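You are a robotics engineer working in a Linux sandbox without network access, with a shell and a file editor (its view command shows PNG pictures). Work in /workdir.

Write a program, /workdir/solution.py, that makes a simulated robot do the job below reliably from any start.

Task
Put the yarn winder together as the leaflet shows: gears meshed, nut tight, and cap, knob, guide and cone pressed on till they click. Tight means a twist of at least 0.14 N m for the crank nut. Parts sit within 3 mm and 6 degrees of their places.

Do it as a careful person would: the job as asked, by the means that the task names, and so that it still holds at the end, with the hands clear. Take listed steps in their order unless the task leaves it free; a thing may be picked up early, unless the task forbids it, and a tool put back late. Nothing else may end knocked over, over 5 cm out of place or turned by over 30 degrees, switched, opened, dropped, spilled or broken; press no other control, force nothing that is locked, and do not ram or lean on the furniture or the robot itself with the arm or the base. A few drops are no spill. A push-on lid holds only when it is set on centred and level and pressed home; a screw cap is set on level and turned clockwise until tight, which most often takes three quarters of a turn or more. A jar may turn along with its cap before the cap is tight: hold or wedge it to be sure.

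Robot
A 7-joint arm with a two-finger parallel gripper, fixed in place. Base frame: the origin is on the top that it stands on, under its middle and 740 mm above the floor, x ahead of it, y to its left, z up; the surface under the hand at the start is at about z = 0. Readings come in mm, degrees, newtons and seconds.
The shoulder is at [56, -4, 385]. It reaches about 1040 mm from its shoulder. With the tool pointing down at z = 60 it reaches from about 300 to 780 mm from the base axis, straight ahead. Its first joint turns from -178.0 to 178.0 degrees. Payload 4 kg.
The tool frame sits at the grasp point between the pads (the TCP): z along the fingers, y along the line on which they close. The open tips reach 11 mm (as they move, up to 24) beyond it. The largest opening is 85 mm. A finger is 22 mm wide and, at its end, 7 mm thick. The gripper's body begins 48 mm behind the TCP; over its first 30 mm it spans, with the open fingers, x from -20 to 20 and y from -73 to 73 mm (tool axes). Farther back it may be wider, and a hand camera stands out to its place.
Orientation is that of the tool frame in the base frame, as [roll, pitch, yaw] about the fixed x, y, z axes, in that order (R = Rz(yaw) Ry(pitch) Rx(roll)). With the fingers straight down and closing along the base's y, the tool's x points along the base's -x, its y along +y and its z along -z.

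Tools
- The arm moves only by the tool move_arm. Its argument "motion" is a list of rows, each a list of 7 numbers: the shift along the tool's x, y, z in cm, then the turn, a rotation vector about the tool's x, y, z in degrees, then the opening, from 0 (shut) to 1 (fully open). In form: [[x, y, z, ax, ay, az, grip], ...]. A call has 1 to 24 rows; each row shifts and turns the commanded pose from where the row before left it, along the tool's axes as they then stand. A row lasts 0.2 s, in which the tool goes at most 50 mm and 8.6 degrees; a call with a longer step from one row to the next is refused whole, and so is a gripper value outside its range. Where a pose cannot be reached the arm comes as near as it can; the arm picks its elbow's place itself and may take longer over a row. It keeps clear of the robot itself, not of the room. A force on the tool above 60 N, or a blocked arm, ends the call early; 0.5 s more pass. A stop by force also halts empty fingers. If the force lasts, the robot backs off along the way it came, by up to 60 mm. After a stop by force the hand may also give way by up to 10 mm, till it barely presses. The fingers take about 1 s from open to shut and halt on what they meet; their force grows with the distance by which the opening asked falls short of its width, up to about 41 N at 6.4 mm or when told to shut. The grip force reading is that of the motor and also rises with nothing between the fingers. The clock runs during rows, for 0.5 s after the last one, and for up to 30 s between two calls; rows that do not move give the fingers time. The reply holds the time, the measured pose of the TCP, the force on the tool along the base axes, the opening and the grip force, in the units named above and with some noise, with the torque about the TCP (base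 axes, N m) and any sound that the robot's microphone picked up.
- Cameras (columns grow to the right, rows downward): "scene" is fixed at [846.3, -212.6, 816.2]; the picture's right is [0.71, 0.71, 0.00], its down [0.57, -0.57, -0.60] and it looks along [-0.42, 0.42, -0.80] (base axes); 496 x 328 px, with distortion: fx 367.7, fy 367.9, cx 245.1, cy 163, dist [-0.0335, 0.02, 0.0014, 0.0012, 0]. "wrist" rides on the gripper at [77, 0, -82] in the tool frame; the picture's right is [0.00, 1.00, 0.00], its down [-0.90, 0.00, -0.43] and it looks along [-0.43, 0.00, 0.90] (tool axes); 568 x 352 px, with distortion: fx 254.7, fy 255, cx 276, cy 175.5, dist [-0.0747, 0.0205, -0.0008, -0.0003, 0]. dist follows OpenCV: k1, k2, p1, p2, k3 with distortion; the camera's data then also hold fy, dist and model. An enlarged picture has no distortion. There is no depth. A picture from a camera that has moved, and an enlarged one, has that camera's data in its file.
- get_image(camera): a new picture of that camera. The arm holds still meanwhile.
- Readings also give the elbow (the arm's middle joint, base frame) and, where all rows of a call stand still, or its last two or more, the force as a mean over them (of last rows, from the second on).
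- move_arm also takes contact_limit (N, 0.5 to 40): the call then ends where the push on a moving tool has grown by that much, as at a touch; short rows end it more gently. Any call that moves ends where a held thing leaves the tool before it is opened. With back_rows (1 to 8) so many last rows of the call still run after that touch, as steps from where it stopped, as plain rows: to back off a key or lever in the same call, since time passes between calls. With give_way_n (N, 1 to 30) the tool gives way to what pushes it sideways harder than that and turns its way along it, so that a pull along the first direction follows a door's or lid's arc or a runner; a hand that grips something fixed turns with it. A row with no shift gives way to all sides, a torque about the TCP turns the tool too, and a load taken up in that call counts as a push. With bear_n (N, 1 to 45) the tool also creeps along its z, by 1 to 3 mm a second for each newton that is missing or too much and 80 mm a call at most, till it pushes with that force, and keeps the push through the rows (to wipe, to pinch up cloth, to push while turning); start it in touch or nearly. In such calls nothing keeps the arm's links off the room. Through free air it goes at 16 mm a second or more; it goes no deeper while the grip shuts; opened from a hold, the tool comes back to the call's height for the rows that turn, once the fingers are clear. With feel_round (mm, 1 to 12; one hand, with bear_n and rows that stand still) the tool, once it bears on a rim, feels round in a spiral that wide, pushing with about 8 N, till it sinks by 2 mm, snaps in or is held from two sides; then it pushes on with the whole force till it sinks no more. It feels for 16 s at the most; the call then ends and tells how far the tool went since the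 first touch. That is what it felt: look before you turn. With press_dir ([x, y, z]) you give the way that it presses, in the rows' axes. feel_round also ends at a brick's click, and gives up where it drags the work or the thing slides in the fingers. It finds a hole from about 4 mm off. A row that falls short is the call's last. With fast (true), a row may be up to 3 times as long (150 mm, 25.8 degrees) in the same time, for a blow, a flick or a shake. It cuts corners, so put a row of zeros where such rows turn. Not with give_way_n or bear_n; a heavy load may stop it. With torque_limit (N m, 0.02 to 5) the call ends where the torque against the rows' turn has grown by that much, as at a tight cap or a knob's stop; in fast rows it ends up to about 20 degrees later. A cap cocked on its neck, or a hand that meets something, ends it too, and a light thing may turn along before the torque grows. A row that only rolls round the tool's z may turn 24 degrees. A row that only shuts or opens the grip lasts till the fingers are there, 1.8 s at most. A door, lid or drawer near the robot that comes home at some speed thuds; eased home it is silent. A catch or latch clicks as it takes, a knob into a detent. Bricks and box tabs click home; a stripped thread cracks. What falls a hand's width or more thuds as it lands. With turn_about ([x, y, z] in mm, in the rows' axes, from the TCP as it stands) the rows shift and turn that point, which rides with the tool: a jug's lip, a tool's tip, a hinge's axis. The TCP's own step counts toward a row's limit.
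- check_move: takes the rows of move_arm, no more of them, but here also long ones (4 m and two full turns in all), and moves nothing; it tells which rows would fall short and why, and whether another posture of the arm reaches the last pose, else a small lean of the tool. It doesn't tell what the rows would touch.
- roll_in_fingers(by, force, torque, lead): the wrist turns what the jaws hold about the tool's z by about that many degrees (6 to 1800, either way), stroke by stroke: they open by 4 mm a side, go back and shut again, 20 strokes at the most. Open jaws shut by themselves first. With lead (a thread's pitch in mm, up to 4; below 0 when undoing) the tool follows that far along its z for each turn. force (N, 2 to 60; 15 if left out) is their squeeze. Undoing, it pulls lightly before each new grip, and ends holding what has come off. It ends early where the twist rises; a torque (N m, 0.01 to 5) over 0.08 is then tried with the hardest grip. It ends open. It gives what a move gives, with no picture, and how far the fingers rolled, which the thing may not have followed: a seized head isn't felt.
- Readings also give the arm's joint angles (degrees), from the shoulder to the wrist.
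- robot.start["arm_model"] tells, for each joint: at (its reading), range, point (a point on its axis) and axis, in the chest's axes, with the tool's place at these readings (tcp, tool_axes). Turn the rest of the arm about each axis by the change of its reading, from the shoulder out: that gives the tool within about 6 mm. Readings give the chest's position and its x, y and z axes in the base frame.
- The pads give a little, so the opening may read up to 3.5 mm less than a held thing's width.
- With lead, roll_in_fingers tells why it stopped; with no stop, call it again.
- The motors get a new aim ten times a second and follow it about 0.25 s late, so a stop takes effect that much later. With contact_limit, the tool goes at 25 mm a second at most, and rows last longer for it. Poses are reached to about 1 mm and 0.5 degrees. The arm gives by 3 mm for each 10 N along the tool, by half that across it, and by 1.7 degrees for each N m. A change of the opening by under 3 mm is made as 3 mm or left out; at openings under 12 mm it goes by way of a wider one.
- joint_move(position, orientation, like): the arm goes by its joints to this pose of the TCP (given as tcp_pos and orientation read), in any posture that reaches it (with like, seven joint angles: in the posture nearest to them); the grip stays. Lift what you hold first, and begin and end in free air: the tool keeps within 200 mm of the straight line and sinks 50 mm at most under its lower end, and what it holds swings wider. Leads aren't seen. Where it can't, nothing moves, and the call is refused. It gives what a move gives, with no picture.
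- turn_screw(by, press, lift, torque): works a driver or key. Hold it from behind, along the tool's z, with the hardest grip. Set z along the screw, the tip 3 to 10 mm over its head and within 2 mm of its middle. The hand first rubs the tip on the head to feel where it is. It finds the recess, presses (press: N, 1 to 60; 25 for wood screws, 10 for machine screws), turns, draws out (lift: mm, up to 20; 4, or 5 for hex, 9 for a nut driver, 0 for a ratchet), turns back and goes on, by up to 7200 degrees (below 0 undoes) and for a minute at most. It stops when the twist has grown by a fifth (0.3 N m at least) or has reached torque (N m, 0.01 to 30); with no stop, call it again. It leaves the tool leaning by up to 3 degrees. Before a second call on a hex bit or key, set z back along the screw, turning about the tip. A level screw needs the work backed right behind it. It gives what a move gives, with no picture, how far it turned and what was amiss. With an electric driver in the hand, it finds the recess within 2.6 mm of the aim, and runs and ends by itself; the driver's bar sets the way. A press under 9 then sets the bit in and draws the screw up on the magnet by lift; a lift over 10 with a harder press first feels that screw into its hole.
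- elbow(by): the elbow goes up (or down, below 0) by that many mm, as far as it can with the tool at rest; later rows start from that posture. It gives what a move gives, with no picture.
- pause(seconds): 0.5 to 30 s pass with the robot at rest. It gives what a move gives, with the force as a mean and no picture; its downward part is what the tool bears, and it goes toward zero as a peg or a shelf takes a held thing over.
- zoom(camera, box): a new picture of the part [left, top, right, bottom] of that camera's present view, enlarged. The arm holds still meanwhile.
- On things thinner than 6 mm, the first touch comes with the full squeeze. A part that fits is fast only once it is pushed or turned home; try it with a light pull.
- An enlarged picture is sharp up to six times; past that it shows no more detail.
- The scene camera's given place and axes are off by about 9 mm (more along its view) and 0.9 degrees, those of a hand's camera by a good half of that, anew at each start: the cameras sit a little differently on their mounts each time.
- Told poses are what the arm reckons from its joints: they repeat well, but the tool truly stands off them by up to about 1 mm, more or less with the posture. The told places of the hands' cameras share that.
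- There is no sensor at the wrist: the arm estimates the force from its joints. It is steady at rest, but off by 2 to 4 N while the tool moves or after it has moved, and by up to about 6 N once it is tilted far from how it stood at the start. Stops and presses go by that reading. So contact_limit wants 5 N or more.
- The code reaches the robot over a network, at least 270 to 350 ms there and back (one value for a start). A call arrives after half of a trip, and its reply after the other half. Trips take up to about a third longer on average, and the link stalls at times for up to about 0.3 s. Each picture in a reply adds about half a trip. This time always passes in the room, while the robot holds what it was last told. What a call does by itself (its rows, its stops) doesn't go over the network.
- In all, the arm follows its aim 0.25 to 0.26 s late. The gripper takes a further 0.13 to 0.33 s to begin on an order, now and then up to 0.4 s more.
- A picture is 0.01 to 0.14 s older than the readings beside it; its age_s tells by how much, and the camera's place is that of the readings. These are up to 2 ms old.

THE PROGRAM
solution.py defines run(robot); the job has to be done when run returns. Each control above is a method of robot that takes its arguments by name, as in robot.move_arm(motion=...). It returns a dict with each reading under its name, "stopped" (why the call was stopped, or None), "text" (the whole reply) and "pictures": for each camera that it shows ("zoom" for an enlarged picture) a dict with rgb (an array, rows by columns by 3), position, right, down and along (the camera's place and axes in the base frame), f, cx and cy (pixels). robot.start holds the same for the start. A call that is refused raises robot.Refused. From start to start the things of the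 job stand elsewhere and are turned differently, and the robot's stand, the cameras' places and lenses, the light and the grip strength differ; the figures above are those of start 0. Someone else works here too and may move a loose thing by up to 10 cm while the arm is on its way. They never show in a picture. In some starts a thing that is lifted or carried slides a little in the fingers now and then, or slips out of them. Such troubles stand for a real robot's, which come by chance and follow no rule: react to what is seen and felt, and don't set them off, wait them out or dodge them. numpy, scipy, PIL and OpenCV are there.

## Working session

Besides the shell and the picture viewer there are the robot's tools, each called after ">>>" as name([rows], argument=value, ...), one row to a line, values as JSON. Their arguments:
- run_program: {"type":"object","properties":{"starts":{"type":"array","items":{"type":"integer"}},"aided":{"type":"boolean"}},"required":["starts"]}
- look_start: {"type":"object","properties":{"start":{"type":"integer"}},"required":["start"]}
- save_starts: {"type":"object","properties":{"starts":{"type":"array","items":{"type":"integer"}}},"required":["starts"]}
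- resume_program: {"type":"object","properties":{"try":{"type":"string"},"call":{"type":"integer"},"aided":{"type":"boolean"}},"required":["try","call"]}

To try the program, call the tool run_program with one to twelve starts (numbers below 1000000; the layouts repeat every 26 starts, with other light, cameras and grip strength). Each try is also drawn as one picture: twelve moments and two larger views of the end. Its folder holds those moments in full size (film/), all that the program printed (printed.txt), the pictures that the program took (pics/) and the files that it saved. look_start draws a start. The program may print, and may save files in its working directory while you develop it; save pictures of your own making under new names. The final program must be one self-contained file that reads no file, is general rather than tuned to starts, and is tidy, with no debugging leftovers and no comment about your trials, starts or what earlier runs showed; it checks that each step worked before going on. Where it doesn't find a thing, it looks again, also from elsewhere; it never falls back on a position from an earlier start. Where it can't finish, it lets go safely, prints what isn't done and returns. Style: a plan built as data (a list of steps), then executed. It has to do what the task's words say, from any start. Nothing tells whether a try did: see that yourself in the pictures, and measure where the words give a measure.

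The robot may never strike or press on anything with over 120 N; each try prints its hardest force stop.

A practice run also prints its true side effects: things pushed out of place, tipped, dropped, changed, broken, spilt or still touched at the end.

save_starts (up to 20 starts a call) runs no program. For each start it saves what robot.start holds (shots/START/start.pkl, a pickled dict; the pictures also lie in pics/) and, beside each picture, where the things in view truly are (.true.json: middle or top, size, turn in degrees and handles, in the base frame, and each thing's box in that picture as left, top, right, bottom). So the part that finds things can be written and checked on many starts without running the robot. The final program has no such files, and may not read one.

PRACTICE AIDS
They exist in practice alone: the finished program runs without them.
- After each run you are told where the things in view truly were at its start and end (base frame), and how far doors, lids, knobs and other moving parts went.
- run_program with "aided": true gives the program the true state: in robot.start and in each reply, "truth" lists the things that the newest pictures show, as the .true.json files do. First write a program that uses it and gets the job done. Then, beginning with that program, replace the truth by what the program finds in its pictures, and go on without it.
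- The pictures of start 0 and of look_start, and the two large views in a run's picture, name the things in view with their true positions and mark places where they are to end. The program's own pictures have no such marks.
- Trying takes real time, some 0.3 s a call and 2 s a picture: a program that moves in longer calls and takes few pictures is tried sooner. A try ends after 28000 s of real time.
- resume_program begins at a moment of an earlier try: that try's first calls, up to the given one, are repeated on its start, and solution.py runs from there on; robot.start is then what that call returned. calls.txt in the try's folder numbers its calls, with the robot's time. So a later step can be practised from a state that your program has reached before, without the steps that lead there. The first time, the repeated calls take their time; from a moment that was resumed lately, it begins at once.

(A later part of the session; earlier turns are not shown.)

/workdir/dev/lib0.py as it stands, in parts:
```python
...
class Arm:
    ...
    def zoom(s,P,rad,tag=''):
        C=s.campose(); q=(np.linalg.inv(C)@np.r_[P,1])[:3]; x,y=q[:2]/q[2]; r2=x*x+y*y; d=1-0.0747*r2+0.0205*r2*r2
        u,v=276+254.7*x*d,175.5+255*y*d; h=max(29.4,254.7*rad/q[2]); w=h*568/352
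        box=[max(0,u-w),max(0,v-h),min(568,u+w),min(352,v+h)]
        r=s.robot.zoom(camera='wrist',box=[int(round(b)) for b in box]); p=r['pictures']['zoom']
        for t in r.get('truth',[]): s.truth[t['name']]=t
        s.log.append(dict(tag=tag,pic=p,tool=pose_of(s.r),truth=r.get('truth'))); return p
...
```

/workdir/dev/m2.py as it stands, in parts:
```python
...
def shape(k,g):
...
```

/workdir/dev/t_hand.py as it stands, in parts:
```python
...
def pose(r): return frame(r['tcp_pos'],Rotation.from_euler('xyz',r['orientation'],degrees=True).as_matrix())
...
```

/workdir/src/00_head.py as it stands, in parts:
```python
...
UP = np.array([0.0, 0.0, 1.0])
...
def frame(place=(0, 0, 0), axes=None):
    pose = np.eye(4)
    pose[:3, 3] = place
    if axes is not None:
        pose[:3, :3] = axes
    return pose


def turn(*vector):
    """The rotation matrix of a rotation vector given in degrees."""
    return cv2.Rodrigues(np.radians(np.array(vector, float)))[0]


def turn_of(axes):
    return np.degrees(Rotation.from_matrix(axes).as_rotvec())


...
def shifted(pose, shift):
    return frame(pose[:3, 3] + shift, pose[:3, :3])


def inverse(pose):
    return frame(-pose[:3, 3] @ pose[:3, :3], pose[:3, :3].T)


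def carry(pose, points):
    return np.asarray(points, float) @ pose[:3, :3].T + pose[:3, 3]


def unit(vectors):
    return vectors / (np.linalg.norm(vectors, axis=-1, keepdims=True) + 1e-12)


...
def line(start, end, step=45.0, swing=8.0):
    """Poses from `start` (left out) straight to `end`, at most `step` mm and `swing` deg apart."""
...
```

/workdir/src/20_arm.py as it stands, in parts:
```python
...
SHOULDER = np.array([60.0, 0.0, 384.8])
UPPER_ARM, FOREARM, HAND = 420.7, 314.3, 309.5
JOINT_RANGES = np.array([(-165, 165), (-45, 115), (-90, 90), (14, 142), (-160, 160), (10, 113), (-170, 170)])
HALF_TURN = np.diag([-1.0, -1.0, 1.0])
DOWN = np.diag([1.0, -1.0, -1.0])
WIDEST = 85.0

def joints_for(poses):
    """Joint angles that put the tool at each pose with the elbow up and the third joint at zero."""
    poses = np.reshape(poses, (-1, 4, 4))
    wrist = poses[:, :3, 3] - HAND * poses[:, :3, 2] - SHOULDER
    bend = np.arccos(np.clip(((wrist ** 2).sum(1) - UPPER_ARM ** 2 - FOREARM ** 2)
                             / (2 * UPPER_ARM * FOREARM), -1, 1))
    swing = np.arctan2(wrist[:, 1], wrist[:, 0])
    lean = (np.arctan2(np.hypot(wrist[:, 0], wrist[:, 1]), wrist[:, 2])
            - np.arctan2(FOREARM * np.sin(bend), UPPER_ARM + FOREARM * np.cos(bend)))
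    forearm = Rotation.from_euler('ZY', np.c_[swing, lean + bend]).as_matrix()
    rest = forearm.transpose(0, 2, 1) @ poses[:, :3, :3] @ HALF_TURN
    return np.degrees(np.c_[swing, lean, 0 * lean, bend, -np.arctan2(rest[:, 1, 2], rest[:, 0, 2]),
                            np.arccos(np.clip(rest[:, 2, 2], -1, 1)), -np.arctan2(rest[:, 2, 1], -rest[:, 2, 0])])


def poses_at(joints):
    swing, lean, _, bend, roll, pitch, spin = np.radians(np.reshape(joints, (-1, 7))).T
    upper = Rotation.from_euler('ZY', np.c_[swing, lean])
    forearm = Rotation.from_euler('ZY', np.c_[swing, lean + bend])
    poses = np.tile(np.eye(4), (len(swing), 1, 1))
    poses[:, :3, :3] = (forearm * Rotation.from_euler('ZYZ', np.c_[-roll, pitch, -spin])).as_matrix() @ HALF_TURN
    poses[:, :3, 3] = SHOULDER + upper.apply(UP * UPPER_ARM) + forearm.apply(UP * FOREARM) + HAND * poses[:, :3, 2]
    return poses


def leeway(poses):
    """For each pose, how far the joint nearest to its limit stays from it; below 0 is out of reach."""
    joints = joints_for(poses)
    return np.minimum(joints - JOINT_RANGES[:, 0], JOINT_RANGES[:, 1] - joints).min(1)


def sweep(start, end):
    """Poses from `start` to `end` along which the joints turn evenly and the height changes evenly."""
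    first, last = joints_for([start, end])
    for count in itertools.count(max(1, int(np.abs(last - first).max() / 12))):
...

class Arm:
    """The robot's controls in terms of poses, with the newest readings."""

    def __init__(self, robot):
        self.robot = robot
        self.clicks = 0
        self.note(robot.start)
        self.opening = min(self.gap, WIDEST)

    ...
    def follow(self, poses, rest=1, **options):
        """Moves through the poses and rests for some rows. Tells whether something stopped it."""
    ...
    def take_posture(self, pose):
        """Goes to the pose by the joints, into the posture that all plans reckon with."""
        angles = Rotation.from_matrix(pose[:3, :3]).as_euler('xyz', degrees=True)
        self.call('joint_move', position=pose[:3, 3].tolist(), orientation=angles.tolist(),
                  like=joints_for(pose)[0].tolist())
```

View /workdir/out/a.png

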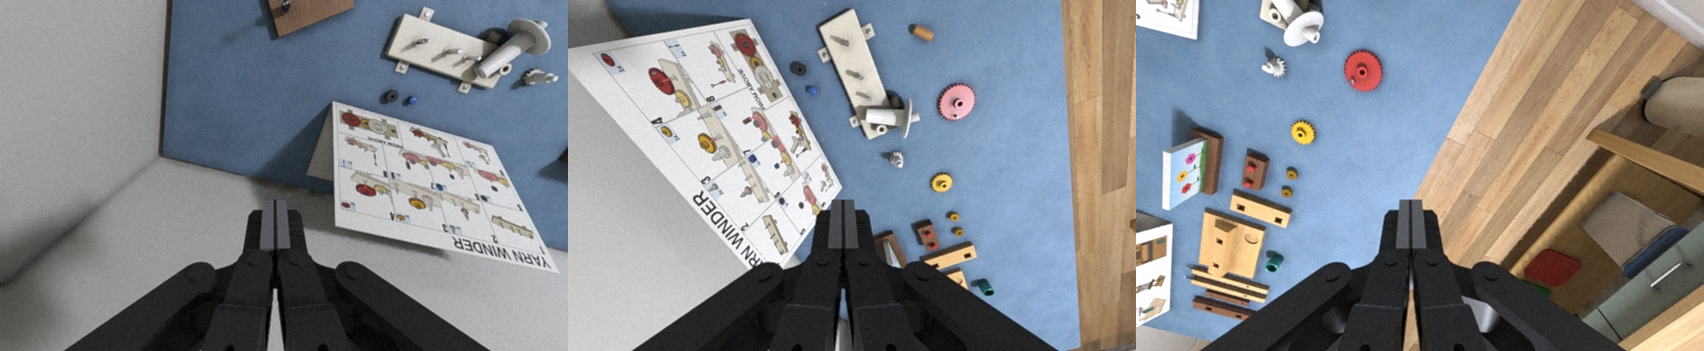

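```bash
cd /workdir && python - <<'EOF'
s=open('src/20_arm.py').read()
a=s.index("def joints_for"); b=s.index("class Arm:")
s=s[:a]+'''def joints_for(poses):
    """Joint angles that put the tool at each pose with the elbow up and the third joint at zero."""
    poses = np.reshape(poses, (-1, 4, 4))
    wrist = poses[:, :3, 3] - HAND * poses[:, :3, 2] - SHOULDER
    bend = np.arccos(np.clip(((wrist ** 2).sum(1) - UPPER_ARM ** 2 - FOREARM ** 2)
                             / (2 * UPPER_ARM * FOREARM), -1, 1))
    swing = np.arctan2(wrist[:, 1], wrist[:, 0])
    lean = (np.arctan2(np.hypot(wrist[:, 0], wrist[:, 1]), wrist[:, 2])
            - np.arctan2(FOREARM * np.sin(bend), UPPER_ARM + FOREARM * np.cos(bend)))
    forearm = Rotation.from_euler('ZY', np.c_[swing, lean + bend])
    along = forearm.apply(poses[:, :3, 2], inverse=True)
    roll = np.arctan(-along[:, 1] / (along[:, 0] + 1e-9)) * (np.abs(along[:, 1]) > 0.02)
    pitch = np.arctan2(along[:, 0] * np.cos(roll) - along[:, 1] * np.sin(roll), along[:, 2])
    across = (forearm * Rotation.from_euler('ZY', np.c_[-roll, pitch])).apply(poses[:, :3, 0], inverse=True)
    return np.degrees(np.c_[swing, lean, 0 * lean, bend, roll, pitch, np.arctan2(across[:, 1], -across[:, 0])])


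def poses_at(joints):
    """The tool's pose for each row of joint angles."""
    swing, lean, twist, bend, roll, pitch, spin = np.radians(np.reshape(joints, (-1, 7))).T
    upper = Rotation.from_euler('ZYZ', np.c_[swing, lean, -twist])
    forearm = upper * Rotation.from_euler('YZ', np.c_[bend, -roll])
    poses = np.tile(np.eye(4), (len(swing), 1, 1))
    poses[:, :3, :3] = (forearm * Rotation.from_euler('YZ', np.c_[pitch, np.pi - spin])).as_matrix()
    poses[:, :3, 3] = SHOULDER + upper.apply(UP * UPPER_ARM) + forearm.apply(UP * FOREARM) + HAND * poses[:, :3, 2]
    return poses


def leeway(joints):
    """For each row of joint angles, how far it stays from the limits; below 0 is out of reach."""
    return np.minimum(joints - JOINT_RANGES[:, 0], JOINT_RANGES[:, 1] - joints).min(-1)


'''+s[b:]
s=s.replace("(-165, 165), (-45, 115), (-90, 90), (14, 142), (-160, 160), (10, 113), (-170, 170)","(-120, 120), (0, 115), (-90, 90), (14, 143), (-175, 175), (-113, 113), (-170, 170)").replace("HALF_TURN = np.diag([-1.0, -1.0, 1.0])\n","")
open('src/20_arm.py','w').write(s)
EOF
cat > dev/x1.py <<'EOF'


import pickle, time
def run(robot):
    np.set_printoptions(suppress=True,linewidth=200,precision=1)
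    arm=Arm(robot); log=[]
    w=robot.start['pictures']['wrist']
    def cam(p): return frame(p['position'],np.array([p['right'],p['down'],p['along']]).T)
    CAM=inverse(arm.pose)@cam(w)
    K=np.array([[w['f'],0,w['cx']],[0,w['fy'],w['cy']],[0,0,1]])
    def shot(tag,box):
        r=robot.zoom(camera='wrist',box=box); log.append(dict(tag=tag,pic=r['pictures']['zoom'],tool=arm.pose,gap=arm.gap)); return r
    p=arm.pose[:3,3]-SHOULDER*(1,1,0); r=np.hypot(*p[:2])
    up=shifted(arm.pose,UP*(400-p[2])); inn=shifted(up,-unit(p*(1,1,0))*max(0,r-430))
    arm.opening=0; arm.follow(line(arm.pose,up)+line(up,inn))
    sg=np.sign(arm.joints[6])
    az=[-50,0,50] if p[1]<0 else [50,0,-50]
    truth={}; done=set()
    for i,a in enumerate(az):
        arm.take_posture(frame(SHOULDER*(1,1,0)+turn(0,0,a)@(370,0,500),turn(0,0,a+sg*160)@DOWN))
        r=shot('wide',[0,0,568,352])
        for t in r['truth']: truth[t['name']+('' if t['name'] not in truth or np.allclose(truth[t['name']]['centre'],t['centre'],atol=20) else '2')]=t
        C=arm.pose@CAM
        for t in r['truth']:
            if t['name'] in ('small gear','idler gear','crank gear','crank nut','crank knob','yarn guide','winding cone','axle cap') and t['name'] not in done:
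                q=carry(inverse(C),t['centre']); u,v=cv2.projectPoints(q[None],np.zeros(3),np.zeros(3),K,np.array(w['dist']))[0][0,0]
                h=max(29.4,w['f']*(max(t['size'])*.6+15)/q[2]); ww=h*568/352
                if not(60<u<508 and 25<v<240 and (v<180 or abs(u-276)>90)): continue
                done.add(t['name']); shot(t['name'],[int(max(0,u-ww)),int(max(0,v-h)),int(min(568,u+ww)),int(min(352,v+h))])
    print(len(done))
    pickle.dump(dict(log=log,truth=truth,start={k:v for k,v in robot.start.items()}),open('log.pkl','wb'))
EOF
cat src/00_head.py src/10_shapes.py src/20_arm.py dev/x1.py > solution.py; python - <<'EOF'
import solution as S, numpy as np, pickle
np.set_printoptions(suppress=True,linewidth=200,precision=1)
from scipy.spatial.transform import Rotation as R
rng=np.random.default_rng(0)
q=rng.uniform([-90,10,0,20,-85,-100,-170],[90,90,0,130,85,100,170],(2000,7)); T=S.poses_at(q); q2=S.joints_for(T); T2=S.poses_at(q2)
print(np.percentile(np.abs(q-q2).max(1),[50,90,99]),np.abs(T-T2)[:,:3,3].max(),np.abs(T-T2)[:,:3,:3].max())
for s in (0,1,6,21,30):
    st=pickle.load(open(f'shots/{s}/start.pkl','rb')); T=S.poses_at(st['joint angles'])[0]; print(T[:3,3]-st['tcp_pos'],S.turn_of(T[:3,:3].T@R.from_euler('xyz',st['orientation'],degrees=True).as_matrix()))
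EOF
```

```text
[ 0.   0.  25.5] 6.156425543963763 0.01989152033590878
[12.8 -0.2 -7.9] [-0.   0.  -0.1]
[ 8.1  1.8 -6. ] [ 0. -0. -0.]
[15.9  2.3 -9.9] [-0.  -0.   0.1]
[-3.   0.6  1.8] [-0.1  0.   0. ]
[-9.9  1.1  4.7] [ 0.  -0.   0.2]
```

>>> run_program(starts=[52,53,54,55,56,57,58,59,60,61,62,63], aided=true)

```text
start 52: the program ran to its end; ended at 16 s after 14 calls; force stops 0; side effects: none; picture: runs/013_start52/film.png
truly, at the start (base frame, mm): small gear middle [486.0, 365.0, 27.0], turned -62.0 degrees; idler gear middle [64.0, 281.0, 12.0], turned 165.0 degrees; crank gear middle [397.0, 100.0, 13.0], turned 139.0 degrees; crank nut middle [421.0, 364.0, 8.0], turned 151.0 degrees; axle cap middle [726.0, 174.0, 8.0], turned 143.0 degrees; crank knob middle [547.0, 130.0, 9.0], turned -142.0 degrees; yarn guide middle [722.0, 291.0, 69.0], turned 2.0 degrees; winding cone middle [532.0, 351.0, 39.0], turned 17.0 degrees; leaflet middle [406.0, 510.0, 133.0], turned 2.0 degrees; peg block middle [673.0, 289.0, 17.0], turned 2.0 degrees
truly, at the end (base frame, mm): small gear middle [486.0, 365.0, 27.0], turned -62.0 degrees; idler gear middle [64.0, 281.0, 12.0], turned 165.0 degrees; crank gear middle [397.0, 100.0, 13.0], turned 139.0 degrees; crank nut middle [421.0, 364.0, 8.0], turned 151.0 degrees; axle cap middle [726.0, 174.0, 8.0], turned 143.0 degrees; crank knob middle [547.0, 130.0, 9.0], turned -142.0 degrees; yarn guide middle [722.0, 291.0, 69.0], turned 2.0 degrees; winding cone middle [532.0, 351.0, 39.0], turned 17.0 degrees
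7

start 53: the program ran to its end; ended at 17 s after 14 calls; force stops 0; side effects: none; picture: runs/013_start53/film.png
truly, at the start (base frame, mm): small gear middle [408.0, 135.0, 27.0], turned -89.0 degrees; idler gear middle [320.0, 216.0, 12.0], turned -25.0 degrees; crank gear middle [504.0, 344.0, 13.0], turned 101.0 degrees; crank nut middle [911.0, 195.0, 8.0], turned -126.0 degrees; axle cap middle [624.0, 92.0, 8.0], turned 52.0 degrees; crank knob middle [776.0, -31.0, 9.0], turned 85.0 degrees; yarn guide middle [801.0, 264.0, 69.0], turned -6.0 degrees; winding cone middle [604.0, 126.0, 38.0], turned -49.0 degrees
truly, at the end (base frame, mm): small gear middle [408.0, 135.0, 27.0], turned -89.0 degrees; idler gear middle [320.0, 216.0, 12.0], turned -25.0 degrees; crank gear middle [504.0, 344.0, 13.0], turned 101.0 degrees; crank nut middle [911.0, 195.0, 8.0], turned -126.0 degrees; crank knob middle [776.0, -31.0, 9.0], turned 85.0 degrees; yarn guide middle [801.0, 264.0, 69.0], turned -6.0 degrees; winding cone middle [604.0, 126.0, 38.0], turned -49.0 degrees
7

start 54: the program ran to its end; ended at 17 s after 15 calls; force stops 0; side effects: none; picture: runs/013_start54/film.png
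truly, at the start (base frame, mm): small gear middle [363.0, 397.0, 27.0], turned -113.0 degrees; idler gear middle [272.0, 315.0, 12.0], turned 7.0 degrees; crank gear middle [417.0, 155.0, 13.0], turned -2.0 degrees; crank nut middle [579.0, 426.0, 8.0], turned -56.0 degrees; axle cap middle [530.0, 215.0, 8.0], turned 129.0 degrees; crank knob middle [648.0, 414.0, 9.0], turned 29.0 degrees; yarn guide middle [851.0, 259.0, 69.0], turned 27.0 degrees; winding cone middle [602.0, 369.0, 30.0], turned 106.0 degrees
truly, at the end (base frame, mm): small gear middle [363.0, 397.0, 27.0], turned -113.0 degrees; idler gear middle [272.0, 315.0, 12.0], turned 7.0 degrees; crank gear middle [417.0, 155.0, 13.0], turned -2.0 degrees; crank nut middle [579.0, 426.0, 8.0], turned -56.0 degrees; axle cap middle [530.0, 215.0, 8.0], turned 129.0 degrees; crank knob middle [648.0, 414.0, 9.0], turned 29.0 degrees; yarn guide middle [851.0, 259.0, 69.0], turned 27.0 degrees; winding cone middle [602.0, 369.0, 30.0], turned 106.0 degrees
8

start 55: the program ran to its end; ended at 18 s after 15 calls; force stops 0; side effects: none; picture: runs/013_start55/film.png
truly, at the start (base frame, mm): small gear middle [300.0, 251.0, 27.0], turned -61.0 degrees; idler gear middle [440.0, 403.0, 12.0], turned -48.0 degrees; crank gear middle [191.0, 329.0, 13.0], turned 50.0 degrees; crank nut middle [516.0, 411.0, 8.0], turned -163.0 degrees; axle cap middle [607.0, 399.0, 8.0], turned -10.0 degrees; crank knob middle [832.0, 262.0, 9.0], turned 136.0 degrees; yarn guide middle [808.0, 353.0, 69.0], turned -6.0 degrees; winding cone middle [618.0, 223.0, 30.0], turned -43.0 degrees
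truly, at the end (base frame, mm): small gear middle [300.0, 251.0, 27.0], turned -61.0 degrees; idler gear middle [440.0, 403.0, 12.0], turned -48.0 degrees; crank gear middle [191.0, 329.0, 13.0], turned 50.0 degrees; crank nut middle [516.0, 411.0, 8.0], turned -163.0 degrees; axle cap middle [607.0, 399.0, 8.0], turned -10.0 degrees; crank knob middle [832.0, 262.0, 9.0], turned 136.0 degrees; yarn guide middle [808.0, 353.0, 69.0], turned -6.0 degrees; winding cone middle [618.0, 223.0, 30.0], turned -43.0 degrees
8

start 56: the program ran to its end; ended at 19 s after 15 calls; force stops 0; side effects: none; picture: runs/013_start56/film.png
truly, at the start (base frame, mm): small gear middle [328.0, 352.0, 27.0], turned -141.0 degrees; idler gear middle [508.0, 107.0, 12.0], turned 141.0 degrees; crank gear middle [328.0, 108.0, 13.0], turned -84.0 degrees; crank nut middle [525.0, 348.0, 8.0], turned 96.0 degrees; axle cap middle [579.0, 175.0, 8.0], turned 44.0 degrees; crank knob middle [566.0, 400.0, 9.0], turned -115.0 degrees; yarn guide middle [924.0, 370.0, 69.0], turned 3.0 degrees; winding cone middle [697.0, 110.0, 39.0], turned 92.0 degrees
truly, at the end (base frame, mm): small gear middle [328.0, 352.0, 27.0], turned -141.0 degrees; idler gear middle [508.0, 107.0, 12.0], turned 141.0 degrees; crank gear middle [328.0, 108.0, 13.0], turned -84.0 degrees; crank nut middle [525.0, 348.0, 8.0], turned 96.0 degrees; axle cap middle [579.0, 175.0, 8.0], turned 44.0 degrees; winding cone middle [697.0, 110.0, 39.0], turned 92.0 degrees
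8

start 57: the program ran to its end; ended at 17 s after 14 calls; force stops 0; side effects: none; picture: runs/013_start57/film.png
truly, at the start (base frame, mm): small gear middle [457.0, 320.0, 27.0], turned -136.0 degrees; idler gear middle [249.0, 339.0, 12.0], turned 75.0 degrees; crank gear middle [151.0, 233.0, 13.0], turned 107.0 degrees; crank nut middle [765.0, 231.0, 8.0], turned -62.0 degrees; axle cap middle [481.0, 95.0, 8.0], turned 77.0 degrees; crank knob middle [458.0, 143.0, 9.0], turned 72.0 degrees; yarn guide middle [759.0, 348.0, 69.0], turned 2.0 degrees; winding cone middle [532.0, 98.0, 39.0], turned 15.0 degrees; leaflet middle [470.0, 524.0, 133.0], turned 0.0 degrees; flower painting middle [-35.0, 355.0, 60.0], turned 0.0 degrees; slotted block middle [-35.0, 355.0, 10.0], turned 0.0 degrees
truly, at the end (base frame, mm): small gear middle [457.0, 320.0, 27.0], turned -136.0 degrees; idler gear middle [249.0, 339.0, 12.0], turned 75.0 degrees; crank gear middle [151.0, 233.0, 13.0], turned 107.0 degrees; crank nut middle [765.0, 231.0, 8.0], turned -62.0 degrees; axle cap middle [481.0, 95.0, 8.0], turned 77.0 degrees; crank knob middle [458.0, 143.0, 9.0], turned 72.0 degrees; yarn guide middle [759.0, 348.0, 69.0], turned 2.0 degrees; winding cone middle [532.0, 98.0, 39.0], turned 15.0 degrees
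7

start 58: the program ran to its end; ended at 16 s after 15 calls; force stops 0; side effects: none; picture: runs/013_start58/film.png
truly, at the start (base frame, mm): small gear middle [428.0, 166.0, 27.0], turned -86.0 degrees; idler gear middle [246.0, 201.0, 12.0], turned 87.0 degrees; crank gear middle [394.0, 64.0, 13.0], turned 96.0 degrees; crank nut middle [650.0, 155.0, 8.0], turned -24.0 degrees; axle cap middle [716.0, 162.0, 8.0], turned -21.0 degrees; crank knob middle [507.0, 84.0, 9.0], turned -130.0 degrees; yarn guide middle [765.0, 263.0, 69.0], turned -17.0 degrees; winding cone middle [875.0, 145.0, 33.0], turned 175.0 degrees; leaflet middle [525.0, 476.0, 133.0], turned 6.0 degrees
truly, at the end (base frame, mm): small gear middle [428.0, 166.0, 27.0], turned -86.0 degrees; idler gear middle [246.0, 201.0, 12.0], turned 87.0 degrees; crank gear middle [394.0, 64.0, 13.0], turned 96.0 degrees; crank knob middle [507.0, 84.0, 9.0], turned -130.0 degrees; winding cone middle [875.0, 145.0, 33.0], turned 175.0 degrees
8

start 59: the program ran to its end; ended at 16 s after 14 calls; force stops 0; side effects: none; picture: runs/013_start59/film.png
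truly, at the start (base frame, mm): small gear middle [550.0, -21.0, 27.0], turned -9.0 degrees; idler gear middle [806.0, 168.0, 12.0], turned -15.0 degrees; crank gear middle [560.0, 200.0, 13.0], turned 122.0 degrees; crank nut middle [391.0, 143.0, 8.0], turned -28.0 degrees; axle cap middle [354.0, 73.0, 8.0], turned 117.0 degrees; crank knob middle [484.0, -105.0, 9.0], turned 96.0 degrees; yarn guide middle [223.0, -236.0, 69.0], turned -174.0 degrees; winding cone middle [342.0, -194.0, 43.0], turned 100.0 degrees; peg block middle [273.0, -230.0, 17.0], turned -174.0 degrees; leaflet middle [628.0, -156.0, 133.0], turned -136.0 degrees
truly, at the end (base frame, mm): small gear middle [550.0, -21.0, 27.0], turned -9.0 degrees; idler gear middle [806.0, 168.0, 12.0], turned -15.0 degrees; crank gear middle [560.0, 200.0, 13.0], turned 122.0 degrees; crank nut middle [391.0, 143.0, 8.0], turned -28.0 degrees; axle cap middle [354.0, 73.0, 8.0], turned 117.0 degrees; crank knob middle [484.0, -105.0, 9.0], turned 96.0 degrees; yarn guide middle [223.0, -236.0, 69.0], turned -174.0 degrees; winding cone middle [342.0, -194.0, 43.0], turned 100.0 degrees
7

start 60: the program ran to its end; ended at 17 s after 14 calls; force stops 0; side effects: none; picture: runs/013_start60/film.png
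truly, at the start (base frame, mm): small gear middle [50.0, 366.0, 27.0], turned 60.0 degrees; idler gear middle [323.0, 391.0, 12.0], turned -165.0 degrees; crank gear middle [341.0, 180.0, 13.0], turned -115.0 degrees; crank nut middle [630.0, 189.0, 8.0], turned -4.0 degrees; axle cap middle [461.0, 199.0, 8.0], turned 122.0 degrees; crank knob middle [797.0, 136.0, 9.0], turned 87.0 degrees; yarn guide middle [711.0, 326.0, 69.0], turned -18.0 degrees; winding cone middle [509.0, 307.0, 40.0], turned -55.0 degrees; leaflet middle [347.0, 557.0, 133.0], turned 3.0 degrees; flower painting middle [-135.0, 405.0, 60.0], turned 0.0 degrees; slotted block middle [-135.0, 405.0, 10.0], turned 0.0 degrees; ledge peg middle [-81.0, 285.0, 25.0], turned 0.0 degrees; peg stand middle [-105.0, 285.0, 13.0], turned 0.0 degrees; ledge peg middle [-129.0, 285.0, 25.0], turned 0.0 degrees
truly, at the end (base frame, mm): small gear middle [50.0, 366.0, 27.0], turned 60.0 degrees; idler gear middle [323.0, 391.0, 12.0], turned -165.0 degrees; crank gear middle [341.0, 180.0, 13.0], turned -115.0 degrees; crank nut middle [630.0, 189.0, 8.0], turned -4.0 degrees; axle cap middle [461.0, 199.0, 8.0], turned 122.0 degrees; crank knob middle [797.0, 136.0, 9.0], turned 87.0 degrees; yarn guide middle [711.0, 326.0, 69.0], turned -18.0 degrees; winding cone middle [509.0, 307.0, 40.0], turned -55.0 degrees
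7

start 61: the program ran to its end; ended at 19 s after 15 calls; force stops 0; side effects: none; picture: runs/013_start61/film.png
truly, at the start (base frame, mm): small gear middle [486.0, 392.0, 27.0], turned 96.0 degrees; idler gear middle [266.0, 420.0, 12.0], turned -121.0 degrees; crank gear middle [387.0, 46.0, 13.0], turned -154.0 degrees; crank nut middle [568.0, 431.0, 8.0], turned 87.0 degrees; axle cap middle [725.0, 269.0, 8.0], turned -106.0 degrees; crank knob middle [689.0, 390.0, 9.0], turned -38.0 degrees; yarn guide middle [887.0, 357.0, 69.0], turned -3.0 degrees; winding cone middle [662.0, 202.0, 38.0], turned -55.0 degrees
truly, at the end (base frame, mm): small gear middle [486.0, 392.0, 27.0], turned 96.0 degrees; idler gear middle [266.0, 420.0, 12.0], turned -121.0 degrees; crank gear middle [387.0, 46.0, 13.0], turned -154.0 degrees; crank nut middle [568.0, 431.0, 8.0], turned 87.0 degrees; axle cap middle [725.0, 269.0, 8.0], turned -106.0 degrees; crank knob middle [689.0, 390.0, 9.0], turned -38.0 degrees; yarn guide middle [887.0, 357.0, 69.0], turned -3.0 degrees; winding cone middle [662.0, 202.0, 38.0], turned -55.0 degrees
8

start 62: the program ran to its end; ended at 17 s after 15 calls; force stops 0; side effects: none; picture: runs/013_start62/film.png
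truly, at the start (base frame, mm): small gear middle [341.0, 127.0, 27.0], turned 86.0 degrees; idler gear middle [211.0, 330.0, 12.0], turned 127.0 degrees; crank gear middle [431.0, 142.0, 13.0], turned 20.0 degrees; crank nut middle [615.0, 128.0, 8.0], turned -161.0 degrees; axle cap middle [402.0, 412.0, 8.0], turned -130.0 degrees; crank knob middle [732.0, 112.0, 9.0], turned -58.0 degrees; yarn guide middle [716.0, 374.0, 69.0], turned -6.0 degrees; winding cone middle [609.0, 200.0, 38.0], turned 97.0 degrees; peg block middle [667.0, 379.0, 17.0], turned -6.0 degrees; leaflet middle [413.0, 570.0, 133.0], turned 1.0 degrees
truly, at the end (base frame, mm): small gear middle [341.0, 127.0, 27.0], turned 86.0 degrees; idler gear middle [211.0, 330.0, 12.0], turned 127.0 degrees; crank gear middle [431.0, 142.0, 13.0], turned 20.0 degrees; axle cap middle [402.0, 412.0, 8.0], turned -130.0 degrees; yarn guide middle [716.0, 374.0, 69.0], turned -6.0 degrees; winding cone middle [609.0, 200.0, 38.0], turned 97.0 degrees
8

start 63: the program ran to its end; ended at 17 s after 15 calls; force stops 0; side effects: none; picture: runs/013_start63/film.png
truly, at the start (base frame, mm): small gear middle [283.0, 139.0, 27.0], turned -5.0 degrees; idler gear middle [127.0, 474.0, 12.0], turned 4.0 degrees; crank gear middle [304.0, 404.0, 13.0], turned -108.0 degrees; crank nut middle [581.0, 201.0, 8.0], turned -165.0 degrees; axle cap middle [695.0, 91.0, 8.0], turned -72.0 degrees; crank knob middle [477.0, 423.0, 9.0], turned -94.0 degrees; yarn guide middle [759.0, 293.0, 69.0], turned -17.0 degrees; winding cone middle [386.0, 101.0, 39.0], turned 159.0 degrees; leaflet middle [420.0, 574.0, 133.0], turned 0.0 degrees; peg block middle [711.0, 307.0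, 17.0], turned -17.0 degrees
truly, at the end (base frame, mm): small gear middle [283.0, 139.0, 27.0], turned -5.0 degrees; idler gear middle [127.0, 474.0, 12.0], turned 4.0 degrees; crank gear middle [304.0, 404.0, 13.0], turned -108.0 degrees; crank nut middle [581.0, 201.0, 8.0], turned -165.0 degrees; axle cap middle [695.0, 91.0, 8.0], turned -72.0 degrees; crank knob middle [477.0, 423.0, 9.0], turned -94.0 degrees; yarn guide middle [759.0, 293.0, 69.0], turned -17.0 degrees; winding cone middle [386.0, 101.0, 39.0], turned 159.0 degrees
8
```

>>> run_program(starts=[65,66,67,68,69,70,71,73,74,75,76,77], aided=true)

```text
start 65: the program ran to its end; ended at 17 s after 15 calls; force stops 0; side effects: none; picture: runs/014_start65/film.png
truly, at the start (base frame, mm): small gear middle [349.0, -122.0, 27.0], turned 26.0 degrees; idler gear middle [300.0, -29.0, 12.0], turned -2.0 degrees; crank gear middle [415.0, 56.0, 13.0], turned 169.0 degrees; crank nut middle [650.0, -392.0, 8.0], turned 176.0 degrees; axle cap middle [619.0, -311.0, 8.0], turned 65.0 degrees; crank knob middle [691.0, -160.0, 9.0], turned -114.0 degrees; yarn guide middle [810.0, -348.0, 69.0], turned -47.0 degrees; winding cone middle [473.0, -124.0, 37.0], turned -165.0 degrees
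truly, at the end (base frame, mm): small gear middle [349.0, -122.0, 27.0], turned 26.0 degrees; idler gear middle [300.0, -29.0, 12.0], turned -2.0 degrees; crank gear middle [415.0, 56.0, 13.0], turned 169.0 degrees; crank nut middle [650.0, -392.0, 8.0], turned 176.0 degrees; axle cap middle [619.0, -311.0, 8.0], turned 65.0 degrees; crank knob middle [691.0, -160.0, 9.0], turned -114.0 degrees; yarn guide middle [810.0, -348.0, 69.0], turned -47.0 degrees; winding cone middle [473.0, -124.0, 37.0], turned -165.0 degrees; flower painting middle [262.0, 311.0, 60.0], turned -45.0 degrees
8

start 66: the program ran to its end; ended at 18 s after 15 calls; force stops 0; side effects: none; picture: runs/014_start66/film.png
truly, at the start (base frame, mm): small gear middle [182.0, 364.0, 27.0], turned 27.0 degrees; idler gear middle [457.0, 174.0, 12.0], turned -73.0 degrees; crank gear middle [185.0, 223.0, 13.0], turned -151.0 degrees; crank nut middle [716.0, 142.0, 8.0], turned 123.0 degrees; axle cap middle [284.0, 171.0, 8.0], turned 102.0 degrees; crank knob middle [546.0, 197.0, 9.0], turned 25.0 degrees; yarn guide middle [788.0, 319.0, 69.0], turned 6.0 degrees; winding cone middle [548.0, 318.0, 28.0], turned -179.0 degrees
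truly, at the end (base frame, mm): 
8

start 67: the program ran to its end; ended at 18 s after 15 calls; force stops 0; side effects: none; picture: runs/014_start67/film.png
truly, at the start (base frame, mm): small gear middle [202.0, 451.0, 27.0], turned 102.0 degrees; idler gear middle [261.0, 337.0, 12.0], turned -66.0 degrees; crank gear middle [361.0, 121.0, 13.0], turned -29.0 degrees; crank nut middle [564.0, 180.0, 8.0], turned -130.0 degrees; axle cap middle [659.0, 391.0, 8.0], turned 147.0 degrees; crank knob middle [667.0, 229.0, 9.0], turned -60.0 degrees; yarn guide middle [859.0, 374.0, 69.0], turned 24.0 degrees; winding cone middle [688.0, 347.0, 33.0], turned 164.0 degrees; flower painting middle [15.0, 405.0, 60.0], turned 0.0 degrees; slotted block middle [15.0, 405.0, 10.0], turned 0.0 degrees; ledge peg middle [69.0, 285.0, 25.0], turned 0.0 degrees; ledge peg middle [21.0, 285.0, 25.0], turned 0.0 degrees; peg stand middle [45.0, 285.0, 13.0], turned 0.0 degrees; brass nut middle [75.0, 200.0, 8.0], turned 180.0 degrees; canvas clamp middle [-66.0, 250.0, 11.0], turned 90.0 degrees; brass nut middle [15.0, 200.0, 8.0], turned 180.0 degrees
truly, at the end (base frame, mm): small gear middle [202.0, 451.0, 27.0], turned 102.0 degrees; idler gear middle [261.0, 337.0, 12.0], turned -66.0 degrees; crank gear middle [361.0, 121.0, 13.0], turned -29.0 degrees; crank nut middle [564.0, 180.0, 8.0], turned -130.0 degrees; crank knob middle [667.0, 229.0, 9.0], turned -60.0 degrees; yarn guide middle [859.0, 374.0, 69.0], turned 24.0 degrees; winding cone middle [688.0, 347.0, 33.0], turned 164.0 degrees
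8

start 68: the program ran to its end; ended at 16 s after 15 calls; force stops 0; side effects: none; picture: runs/014_start68/film.png
truly, at the start (base frame, mm): small gear middle [196.0, 367.0, 27.0], turned -177.0 degrees; idler gear middle [280.0, 415.0, 12.0], turned -166.0 degrees; crank gear middle [227.0, 176.0, 13.0], turned -24.0 degrees; crank nut middle [380.0, 188.0, 8.0], turned 136.0 degrees; axle cap middle [554.0, 205.0, 8.0], turned 95.0 degrees; crank knob middle [509.0, 180.0, 9.0], turned 42.0 degrees; yarn guide middle [754.0, 352.0, 69.0], turned 0.0 degrees; winding cone middle [791.0, 95.0, 36.0], turned 90.0 degrees; peg block middle [705.0, 351.0, 17.0], turned 0.0 degrees; leaflet middle [470.0, 574.0, 133.0], turned 0.0 degrees
truly, at the end (base frame, mm): small gear middle [196.0, 367.0, 27.0], turned -177.0 degrees; idler gear middle [280.0, 415.0, 12.0], turned -166.0 degrees; crank gear middle [227.0, 176.0, 13.0], turned -24.0 degrees; winding cone middle [791.0, 95.0, 36.0], turned 90.0 degrees
8

start 69: the program ran to its end; ended at 18 s after 15 calls; force stops 0; side effects: none; picture: runs/014_start69/film.png
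truly, at the start (base frame, mm): small gear middle [557.0, 43.0, 27.0], turned 92.0 degrees; idler gear middle [277.0, -85.0, 12.0], turned 78.0 degrees; crank gear middle [413.0, -164.0, 13.0], turned 33.0 degrees; crank nut middle [625.0, -82.0, 8.0], turned -32.0 degrees; axle cap middle [623.0, -305.0, 8.0], turned 102.0 degrees; crank knob middle [601.0, -147.0, 9.0], turned -51.0 degrees; yarn guide middle [766.0, -247.0, 69.0], turned -29.0 degrees; winding cone middle [467.0, -200.0, 39.0], turned 105.0 degrees; leaflet middle [667.0, 144.0, 133.0], turned -45.0 degrees; flower painting middle [191.0, 382.0, 60.0], turned -45.0 degrees; ledge peg middle [144.0, 259.0, 25.0], turned -45.0 degrees; peg stand middle [127.0, 276.0, 13.0], turned -45.0 degrees; ledge peg middle [110.0, 293.0, 25.0], turned -45.0 degrees; slotted block middle [191.0, 382.0, 10.0], turned -45.0 degrees
truly, at the end (base frame, mm): small gear middle [557.0, 43.0, 27.0], turned 92.0 degrees; idler gear middle [277.0, -85.0, 12.0], turned 78.0 degrees; crank gear middle [413.0, -164.0, 13.0], turned 33.0 degrees; crank nut middle [625.0, -82.0, 8.0], turned -32.0 degrees; axle cap middle [623.0, -305.0, 8.0], turned 102.0 degrees; crank knob middle [601.0, -147.0, 9.0], turned -51.0 degrees; yarn guide middle [766.0, -247.0, 69.0], turned -29.0 degrees; winding cone middle [467.0, -200.0, 39.0], turned 105.0 degrees
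8

start 70: the program ran to its end; ended at 18 s after 15 calls; force stops 0; side effects: none; picture: runs/014_start70/film.png
truly, at the start (base frame, mm): small gear middle [228.0, 308.0, 27.0], turned 111.0 degrees; idler gear middle [464.0, 187.0, 12.0], turned 64.0 degrees; crank gear middle [353.0, 162.0, 13.0], turned 107.0 degrees; crank nut middle [681.0, 144.0, 8.0], turned -178.0 degrees; axle cap middle [589.0, 142.0, 8.0], turned -176.0 degrees; crank knob middle [514.0, 61.0, 9.0], turned -99.0 degrees; yarn guide middle [811.0, 359.0, 69.0], turned 10.0 degrees; winding cone middle [653.0, 270.0, 41.0], turned 54.0 degrees
truly, at the end (base frame, mm): small gear middle [228.0, 308.0, 27.0], turned 111.0 degrees; crank gear middle [353.0, 162.0, 13.0], turned 107.0 degrees; yarn guide middle [811.0, 359.0, 69.0], turned 10.0 degrees; winding cone middle [653.0, 270.0, 41.0], turned 54.0 degrees
8

start 71: the program ran to its end; ended at 15 s after 14 calls; force stops 0; side effects: none; picture: runs/014_start71/film.png
truly, at the start (base frame, mm): small gear middle [353.0, 305.0, 27.0], turned -100.0 degrees; idler gear middle [154.0, 239.0, 12.0], turned -27.0 degrees; crank gear middle [435.0, 58.0, 13.0], turned -113.0 degrees; crank nut middle [590.0, 75.0, 8.0], turned -180.0 degrees; axle cap middle [575.0, 332.0, 8.0], turned -163.0 degrees; crank knob middle [484.0, 168.0, 9.0], turned 173.0 degrees; yarn guide middle [872.0, 310.0, 69.0], turned -2.0 degrees; winding cone middle [771.0, 189.0, 33.0], turned -138.0 degrees; leaflet middle [519.0, 516.0, 133.0], turned -2.0 degrees; flower painting middle [15.0, 355.0, 60.0], turned 0.0 degrees
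truly, at the end (base frame, mm): small gear middle [353.0, 305.0, 27.0], turned -100.0 degrees; idler gear middle [154.0, 239.0, 12.0], turned -27.0 degrees; axle cap middle [575.0, 332.0, 8.0], turned -163.0 degrees; crank knob middle [484.0, 168.0, 9.0], turned 173.0 degrees; yarn guide middle [872.0, 310.0, 69.0], turned -2.0 degrees; winding cone middle [771.0, 189.0, 33.0], turned -138.0 degrees
7

start 73: the program ran to its end; ended at 17 s after 15 calls; force stops 0; side effects: none; picture: runs/014_start73/film.png
truly, at the start (base frame, mm): small gear middle [584.0, 177.0, 27.0], turned 17.0 degrees; idler gear middle [607.0, 321.0, 12.0], turned 60.0 degrees; crank gear middle [415.0, 248.0, 13.0], turned 20.0 degrees; crank nut middle [468.0, -103.0, 8.0], turned 118.0 degrees; axle cap middle [500.0, -66.0, 8.0], turned -51.0 degrees; crank knob middle [320.0, 110.0, 9.0], turned -92.0 degrees; winding cone middle [497.0, 119.0, 37.0], turned 40.0 degrees; leaflet middle [629.0, -139.0, 133.0], turned -135.0 degrees
truly, at the end (base frame, mm): small gear middle [584.0, 177.0, 27.0], turned 17.0 degrees; idler gear middle [607.0, 321.0, 12.0], turned 60.0 degrees; crank gear middle [415.0, 248.0, 13.0], turned 20.0 degrees; crank nut middle [468.0, -103.0, 8.0], turned 118.0 degrees; axle cap middle [500.0, -66.0, 8.0], turned -51.0 degrees; crank knob middle [320.0, 110.0, 9.0], turned -92.0 degrees; yarn guide middle [210.0, -232.0, 69.0], turned -101.0 degrees; winding cone middle [497.0, 119.0, 37.0], turned 40.0 degrees
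8

start 74: the program ran to its end; ended at 18 s after 15 calls; force stops 0; side effects: none; picture: runs/014_start74/film.png
truly, at the start (base frame, mm): small gear middle [449.0, 222.0, 27.0], turned -70.0 degrees; idler gear middle [164.0, 317.0, 12.0], turned 100.0 degrees; crank gear middle [294.0, 174.0, 13.0], turned -175.0 degrees; crank nut middle [375.0, 176.0, 8.0], turned 81.0 degrees; axle cap middle [667.0, 51.0, 8.0], turned -83.0 degrees; crank knob middle [424.0, 129.0, 9.0], turned -63.0 degrees; yarn guide middle [799.0, 363.0, 69.0], turned 5.0 degrees; winding cone middle [530.0, 345.0, 41.0], turned -133.0 degrees
truly, at the end (base frame, mm): small gear middle [449.0, 222.0, 27.0], turned -70.0 degrees; idler gear middle [164.0, 317.0, 12.0], turned 100.0 degrees; crank gear middle [294.0, 174.0, 13.0], turned -175.0 degrees; crank nut middle [375.0, 176.0, 8.0], turned 81.0 degrees; axle cap middle [667.0, 51.0, 8.0], turned -83.0 degrees; crank knob middle [424.0, 129.0, 9.0], turned -63.0 degrees; yarn guide middle [799.0, 363.0, 69.0], turned 5.0 degrees; winding cone middle [530.0, 345.0, 41.0], turned -133.0 degrees
8

start 75: the program ran to its end; ended at 17 s after 15 calls; force stops 0; side effects: none; picture: runs/014_start75/film.png
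truly, at the start (base frame, mm): small gear middle [629.0, -42.0, 27.0], turned 100.0 degrees; idler gear middle [278.0, -170.0, 12.0], turned -77.0 degrees; crank gear middle [314.0, 123.0, 13.0], turned 173.0 degrees; crank nut middle [707.0, -380.0, 8.0], turned 129.0 degrees; axle cap middle [798.0, -116.0, 8.0], turned -23.0 degrees; crank knob middle [696.0, -101.0, 9.0], turned -11.0 degrees; yarn guide middle [721.0, -265.0, 69.0], turned -45.0 degrees; winding cone middle [543.0, -257.0, 39.0], turned 4.0 degrees; peg block middle [685.0, -231.0, 17.0], turned -45.0 degrees
truly, at the end (base frame, mm): small gear middle [629.0, -42.0, 27.0], turned 100.0 degrees; idler gear middle [278.0, -170.0, 12.0], turned -77.0 degrees; crank gear middle [314.0, 123.0, 13.0], turned 173.0 degrees; crank nut middle [707.0, -380.0, 8.0], turned 129.0 degrees; axle cap middle [798.0, -116.0, 8.0], turned -23.0 degrees; crank knob middle [696.0, -101.0, 9.0], turned -11.0 degrees; yarn guide middle [721.0, -265.0, 69.0], turned -45.0 degrees; winding cone middle [543.0, -257.0, 39.0], turned 4.0 degrees
8

start 76: the program ran to its end; ended at 16 s after 14 calls; force stops 0; side effects: none; picture: runs/014_start76/film.png
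truly, at the start (base frame, mm): small gear middle [451.0, -127.0, 27.0], turned 161.0 degrees; idler gear middle [252.0, -106.0, 12.0], turned -122.0 degrees; crank gear middle [146.0, -229.0, 13.0], turned 27.0 degrees; crank nut middle [375.0, -646.0, 8.0], turned -25.0 degrees; axle cap middle [219.0, -349.0, 8.0], turned 170.0 degrees; crank knob middle [317.0, -818.0, 9.0], turned 143.0 degrees; yarn guide middle [221.0, -634.0, 69.0], turned -121.0 degrees; winding cone middle [244.0, -452.0, 34.0], turned 69.0 degrees; leaflet middle [555.0, -503.0, 133.0], turned -85.0 degrees; ledge peg middle [285.0, 81.0, 25.0], turned -90.0 degrees
truly, at the end (base frame, mm): crank gear middle [146.0, -229.0, 13.0], turned 27.0 degrees; crank nut middle [375.0, -646.0, 8.0], turned -25.0 degrees; axle cap middle [219.0, -349.0, 8.0], turned 170.0 degrees; crank knob middle [317.0, -818.0, 9.0], turned 143.0 degrees; yarn guide middle [221.0, -634.0, 69.0], turned -121.0 degrees; winding cone middle [244.0, -452.0, 34.0], turned 69.0 degrees
7

start 77: the program ran to its end; ended at 17 s after 15 calls; force stops 0; side effects: none; picture: runs/014_start77/film.png
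truly, at the start (base frame, mm): small gear middle [407.0, 403.0, 27.0], turned 77.0 degrees; idler gear middle [130.0, 341.0, 12.0], turned 146.0 degrees; crank gear middle [288.0, 177.0, 13.0], turned -78.0 degrees; crank nut middle [471.0, 152.0, 8.0], turned -177.0 degrees; axle cap middle [419.0, 204.0, 8.0], turned -174.0 degrees; crank knob middle [739.0, 499.0, 9.0], turned 158.0 degrees; yarn guide middle [766.0, 273.0, 69.0], turned -21.0 degrees; winding cone middle [693.0, 246.0, 44.0], turned 144.0 degrees
truly, at the end (base frame, mm): idler gear middle [130.0, 341.0, 12.0], turned 146.0 degrees
8
```

```bash
cd /workdir && cat > dev/c1.py <<'EOF'
import pickle,glob,cv2,numpy as np,sys
sys.path.insert(0,'.'); import solution as S
np.set_printoptions(precision=2,suppress=True,linewidth=200)
def feat(rgb):
    L=np.log(cv2.GaussianBlur(rgb.astype(np.float32),(0,0),1.0)+8); return np.dstack([L[...,0]-L[...,1],L[...,2]-L[...,1],L.mean(2)])
def table(F):
    b=F[...,1]-F[...,0]; m=(b>0.25)&(F[...,2]>3.6); return np.median(F[m],0) if m.sum()>500 else None
out={}
for f in sorted(glob.glob('runs/01[34]_*/log.pkl')):
    D=pickle.load(open(f,'rb')); W=[feat(e['pic']['rgb']) for e in D['log'] if e['tag']=='wide']; t=[table(F) for F in W]
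    print(f[5:17],*[x for x in t if x is not None])
    for e in D['log']:
        if e['tag']=='wide': T=table(feat(e['pic']['rgb'])); continue
        p=e['pic']; F=feat(p['rgb']); c=np.array(D['truth'][e['tag']]['centre'])-p['position']; z=c@p['along']; u=p['cx']+p['f']*(c@p['right'])/z; v=p['cy']+p['f']*(c@p['down'])/z
        yy,xx=np.mgrid[:F.shape[0],:F.shape[1]]; near=np.hypot(xx-u,yy-v)<p['f']/z*(min(D['truth'][e['tag']]['size'])*.4+10)
        d=np.hypot(F[...,0]-T[0],F[...,1]-T[1]); d=np.where(near,d,0); m=near&(d>0.6*np.percentile(d[near],97))
        m=cv2.erode(m.astype(np.uint8),np.ones((5,5)))>0
        if m.sum()>10: out.setdefault(e['tag'],[]).append(np.r_[np.median(F[m],0)-T,np.percentile(F[m],10,0)-T,np.percentile(F[m],90,0)-T])
for k,v in out.items():
    v=np.array(v); print(k,len(v)); print('  min',v.min(0),'\n  med',np.median(v,0),'\n  max',v.max(0))
EOF
python dev/c1.py
```

```text
013_start52/ [-0.15  0.16  4.7 ] [-0.15  0.15  4.78] [-0.15  0.15  4.7 ]
013_start53/ [-0.22  0.24  4.69] [-0.22  0.24  4.5 ] [-0.22  0.24  4.43]
013_start54/ [-0.17  0.14  4.91] [-0.16  0.14  4.98] [-0.16  0.13  4.87]
013_start55/ [-0.2   0.15  4.72] [-0.2   0.16  4.63] [-0.2   0.16  4.65]
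013_start56/ [-0.19  0.13  4.58] [-0.19  0.14  4.73] [-0.19  0.15  4.69]
013_start57/ [-0.18  0.18  4.84] [-0.18  0.18  4.83] [-0.18  0.18  4.9 ]
013_start58/ [-0.16  0.1   4.8 ] [-0.16  0.1   4.84] [-0.16  0.1   4.93]
013_start59/ [-0.14  0.15  4.93] [-0.13  0.15  4.97] [-0.14  0.15  4.92]
013_start60/ [-0.17  0.17  4.85] [-0.17  0.17  4.75] [-0.17  0.17  4.68]
013_start61/ [-0.13  0.13  4.71] [-0.13  0.13  4.61] [-0.13  0.13  4.58]
013_start62/ [-0.21  0.2   4.58] [-0.21  0.2   4.55] [-0.21  0.2   4.54]
013_start63/ [-0.16  0.18  4.91] [-0.16  0.17  4.95] [-0.16  0.17  4.91]
014_start65/ [-0.15  0.16  4.81] [-0.15  0.16  4.67] [-0.15  0.16  4.74]
014_start66/ [-0.14  0.12  4.76] [-0.14  0.12  4.66] [-0.14  0.12  4.7 ]
014_start67/ [-0.15  0.15  4.68] [-0.15  0.15  4.79] [-0.15  0.14  4.61]
014_start68/ [-0.13  0.14  4.77] [-0.12  0.14  4.78] [-0.13  0.14  4.8 ]
014_start69/ [-0.2   0.18  4.57] [-0.2   0.18  4.63] [-0.2   0.17  4.66]
014_start70/ [-0.25  0.23  5.02] [-0.25  0.23  4.95] [-0.25  0.22  4.86]
014_start71/ [-0.14  0.13  4.84] [-0.14  0.13  4.92] [-0.14  0.13  4.97]
014_start73/ [-0.15  0.15  4.79] [-0.15  0.14  4.79] [-0.15  0.14  4.62]
014_start74/ [-0.13  0.13  4.95] [-0.13  0.13  4.77] [-0.13  0.13  4.91]
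014_start75/ [-0.15  0.13  4.66] [-0.15  0.13  4.75] [-0.14  0.13  4.79]
014_start76/ [-0.18  0.13  4.92] [-0.17  0.13  4.89] [-0.16  0.13  5.1 ]
014_start77/ [-0.18  0.18  4.73] [-0.18  0.17  4.73] [-0.18  0.17  4.84]
crank gear 22
  min [ 0.98 -0.3  -1.09  0.93 -0.33 -1.45  1.12 -0.28 -0.95] 
  med [ 1.11 -0.25 -0.37  1.06 -0.29 -1.03  1.24 -0.23 -0.25] 
  max [ 1.23 -0.2  -0.22  1.19 -0.26 -0.66  1.48 -0.19 -0.12]
crank nut 23
  min [ 0.18 -0.19 -1.01  0.18 -0.25 -1.59  0.19 -0.17 -0.99] 
  med [ 0.2  -0.14 -0.79  0.19 -0.15 -0.96  0.21 -0.12 -0.78] 
  max [ 0.23 -0.12  0.19  0.21 -0.12 -0.7   0.26 -0.1   0.24]
axle cap 24
  min [-0.39  0.25 -0.92 -0.43  0.22 -1.34 -0.32  0.27 -0.73] 
  med [-0.29  0.33 -0.29 -0.35  0.31 -0.71 -0.26  0.35 -0.2 ] 
  max [-0.18  0.35 -0.13 -0.22  0.33 -0.31 -0.13  0.37 -0.06]
crank knob 24
  min [ 0.46 -0.63 -0.71  0.41 -0.65 -1.12  0.48 -0.6  -0.55] 
  med [ 0.48 -0.59 -0.08  0.46 -0.63 -0.31  0.5  -0.54  0.02] 
  max [ 0.51 -0.55  0.13  0.48 -0.6  -0.09  0.53 -0.44  0.31]
small gear 23
  min [ 0.19 -0.24 -0.29  0.18 -0.25 -0.68  0.2  -0.22 -0.13] 
  med [ 0.21 -0.2   0.23  0.19 -0.24 -0.19  0.22 -0.19  0.39] 
  max [ 0.22 -0.19  0.54  0.2  -0.2   0.12  0.25 -0.17  0.62]
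yarn guide 22
  min [ 0.19 -0.47 -1.26  0.17 -0.48 -1.36  0.21 -0.45 -1.12] 
  med [ 0.42 -0.43 -0.52  0.4  -0.44 -0.6   0.42 -0.41 -0.49] 
  max [ 0.45 -0.11 -0.27  0.44 -0.14 -0.36  0.46 -0.07 -0.23]
winding cone 24
  min [ 0.17 -0.46 -0.42  0.16 -0.48 -0.7   0.2  -0.44 -0.37] 
  med [ 0.2  -0.2   0.37  0.19 -0.23 -0.05  0.21 -0.19  0.46] 
  max [ 1.13 -0.18  0.63  1.09 -0.2   0.4   1.15 -0.17  0.66]
idler gear 21
  min [ 0.41 -1.61 -0.82  0.38 -2.09 -1.14  0.45 -1.39 -0.64] 
  med [ 0.43 -1.29 -0.16  0.41 -1.41 -0.6   0.47 -1.21 -0.05] 
  max [ 0.49 -1.14  0.1   0.45 -1.32 -0.4   0.54 -1.04  0.18]
```

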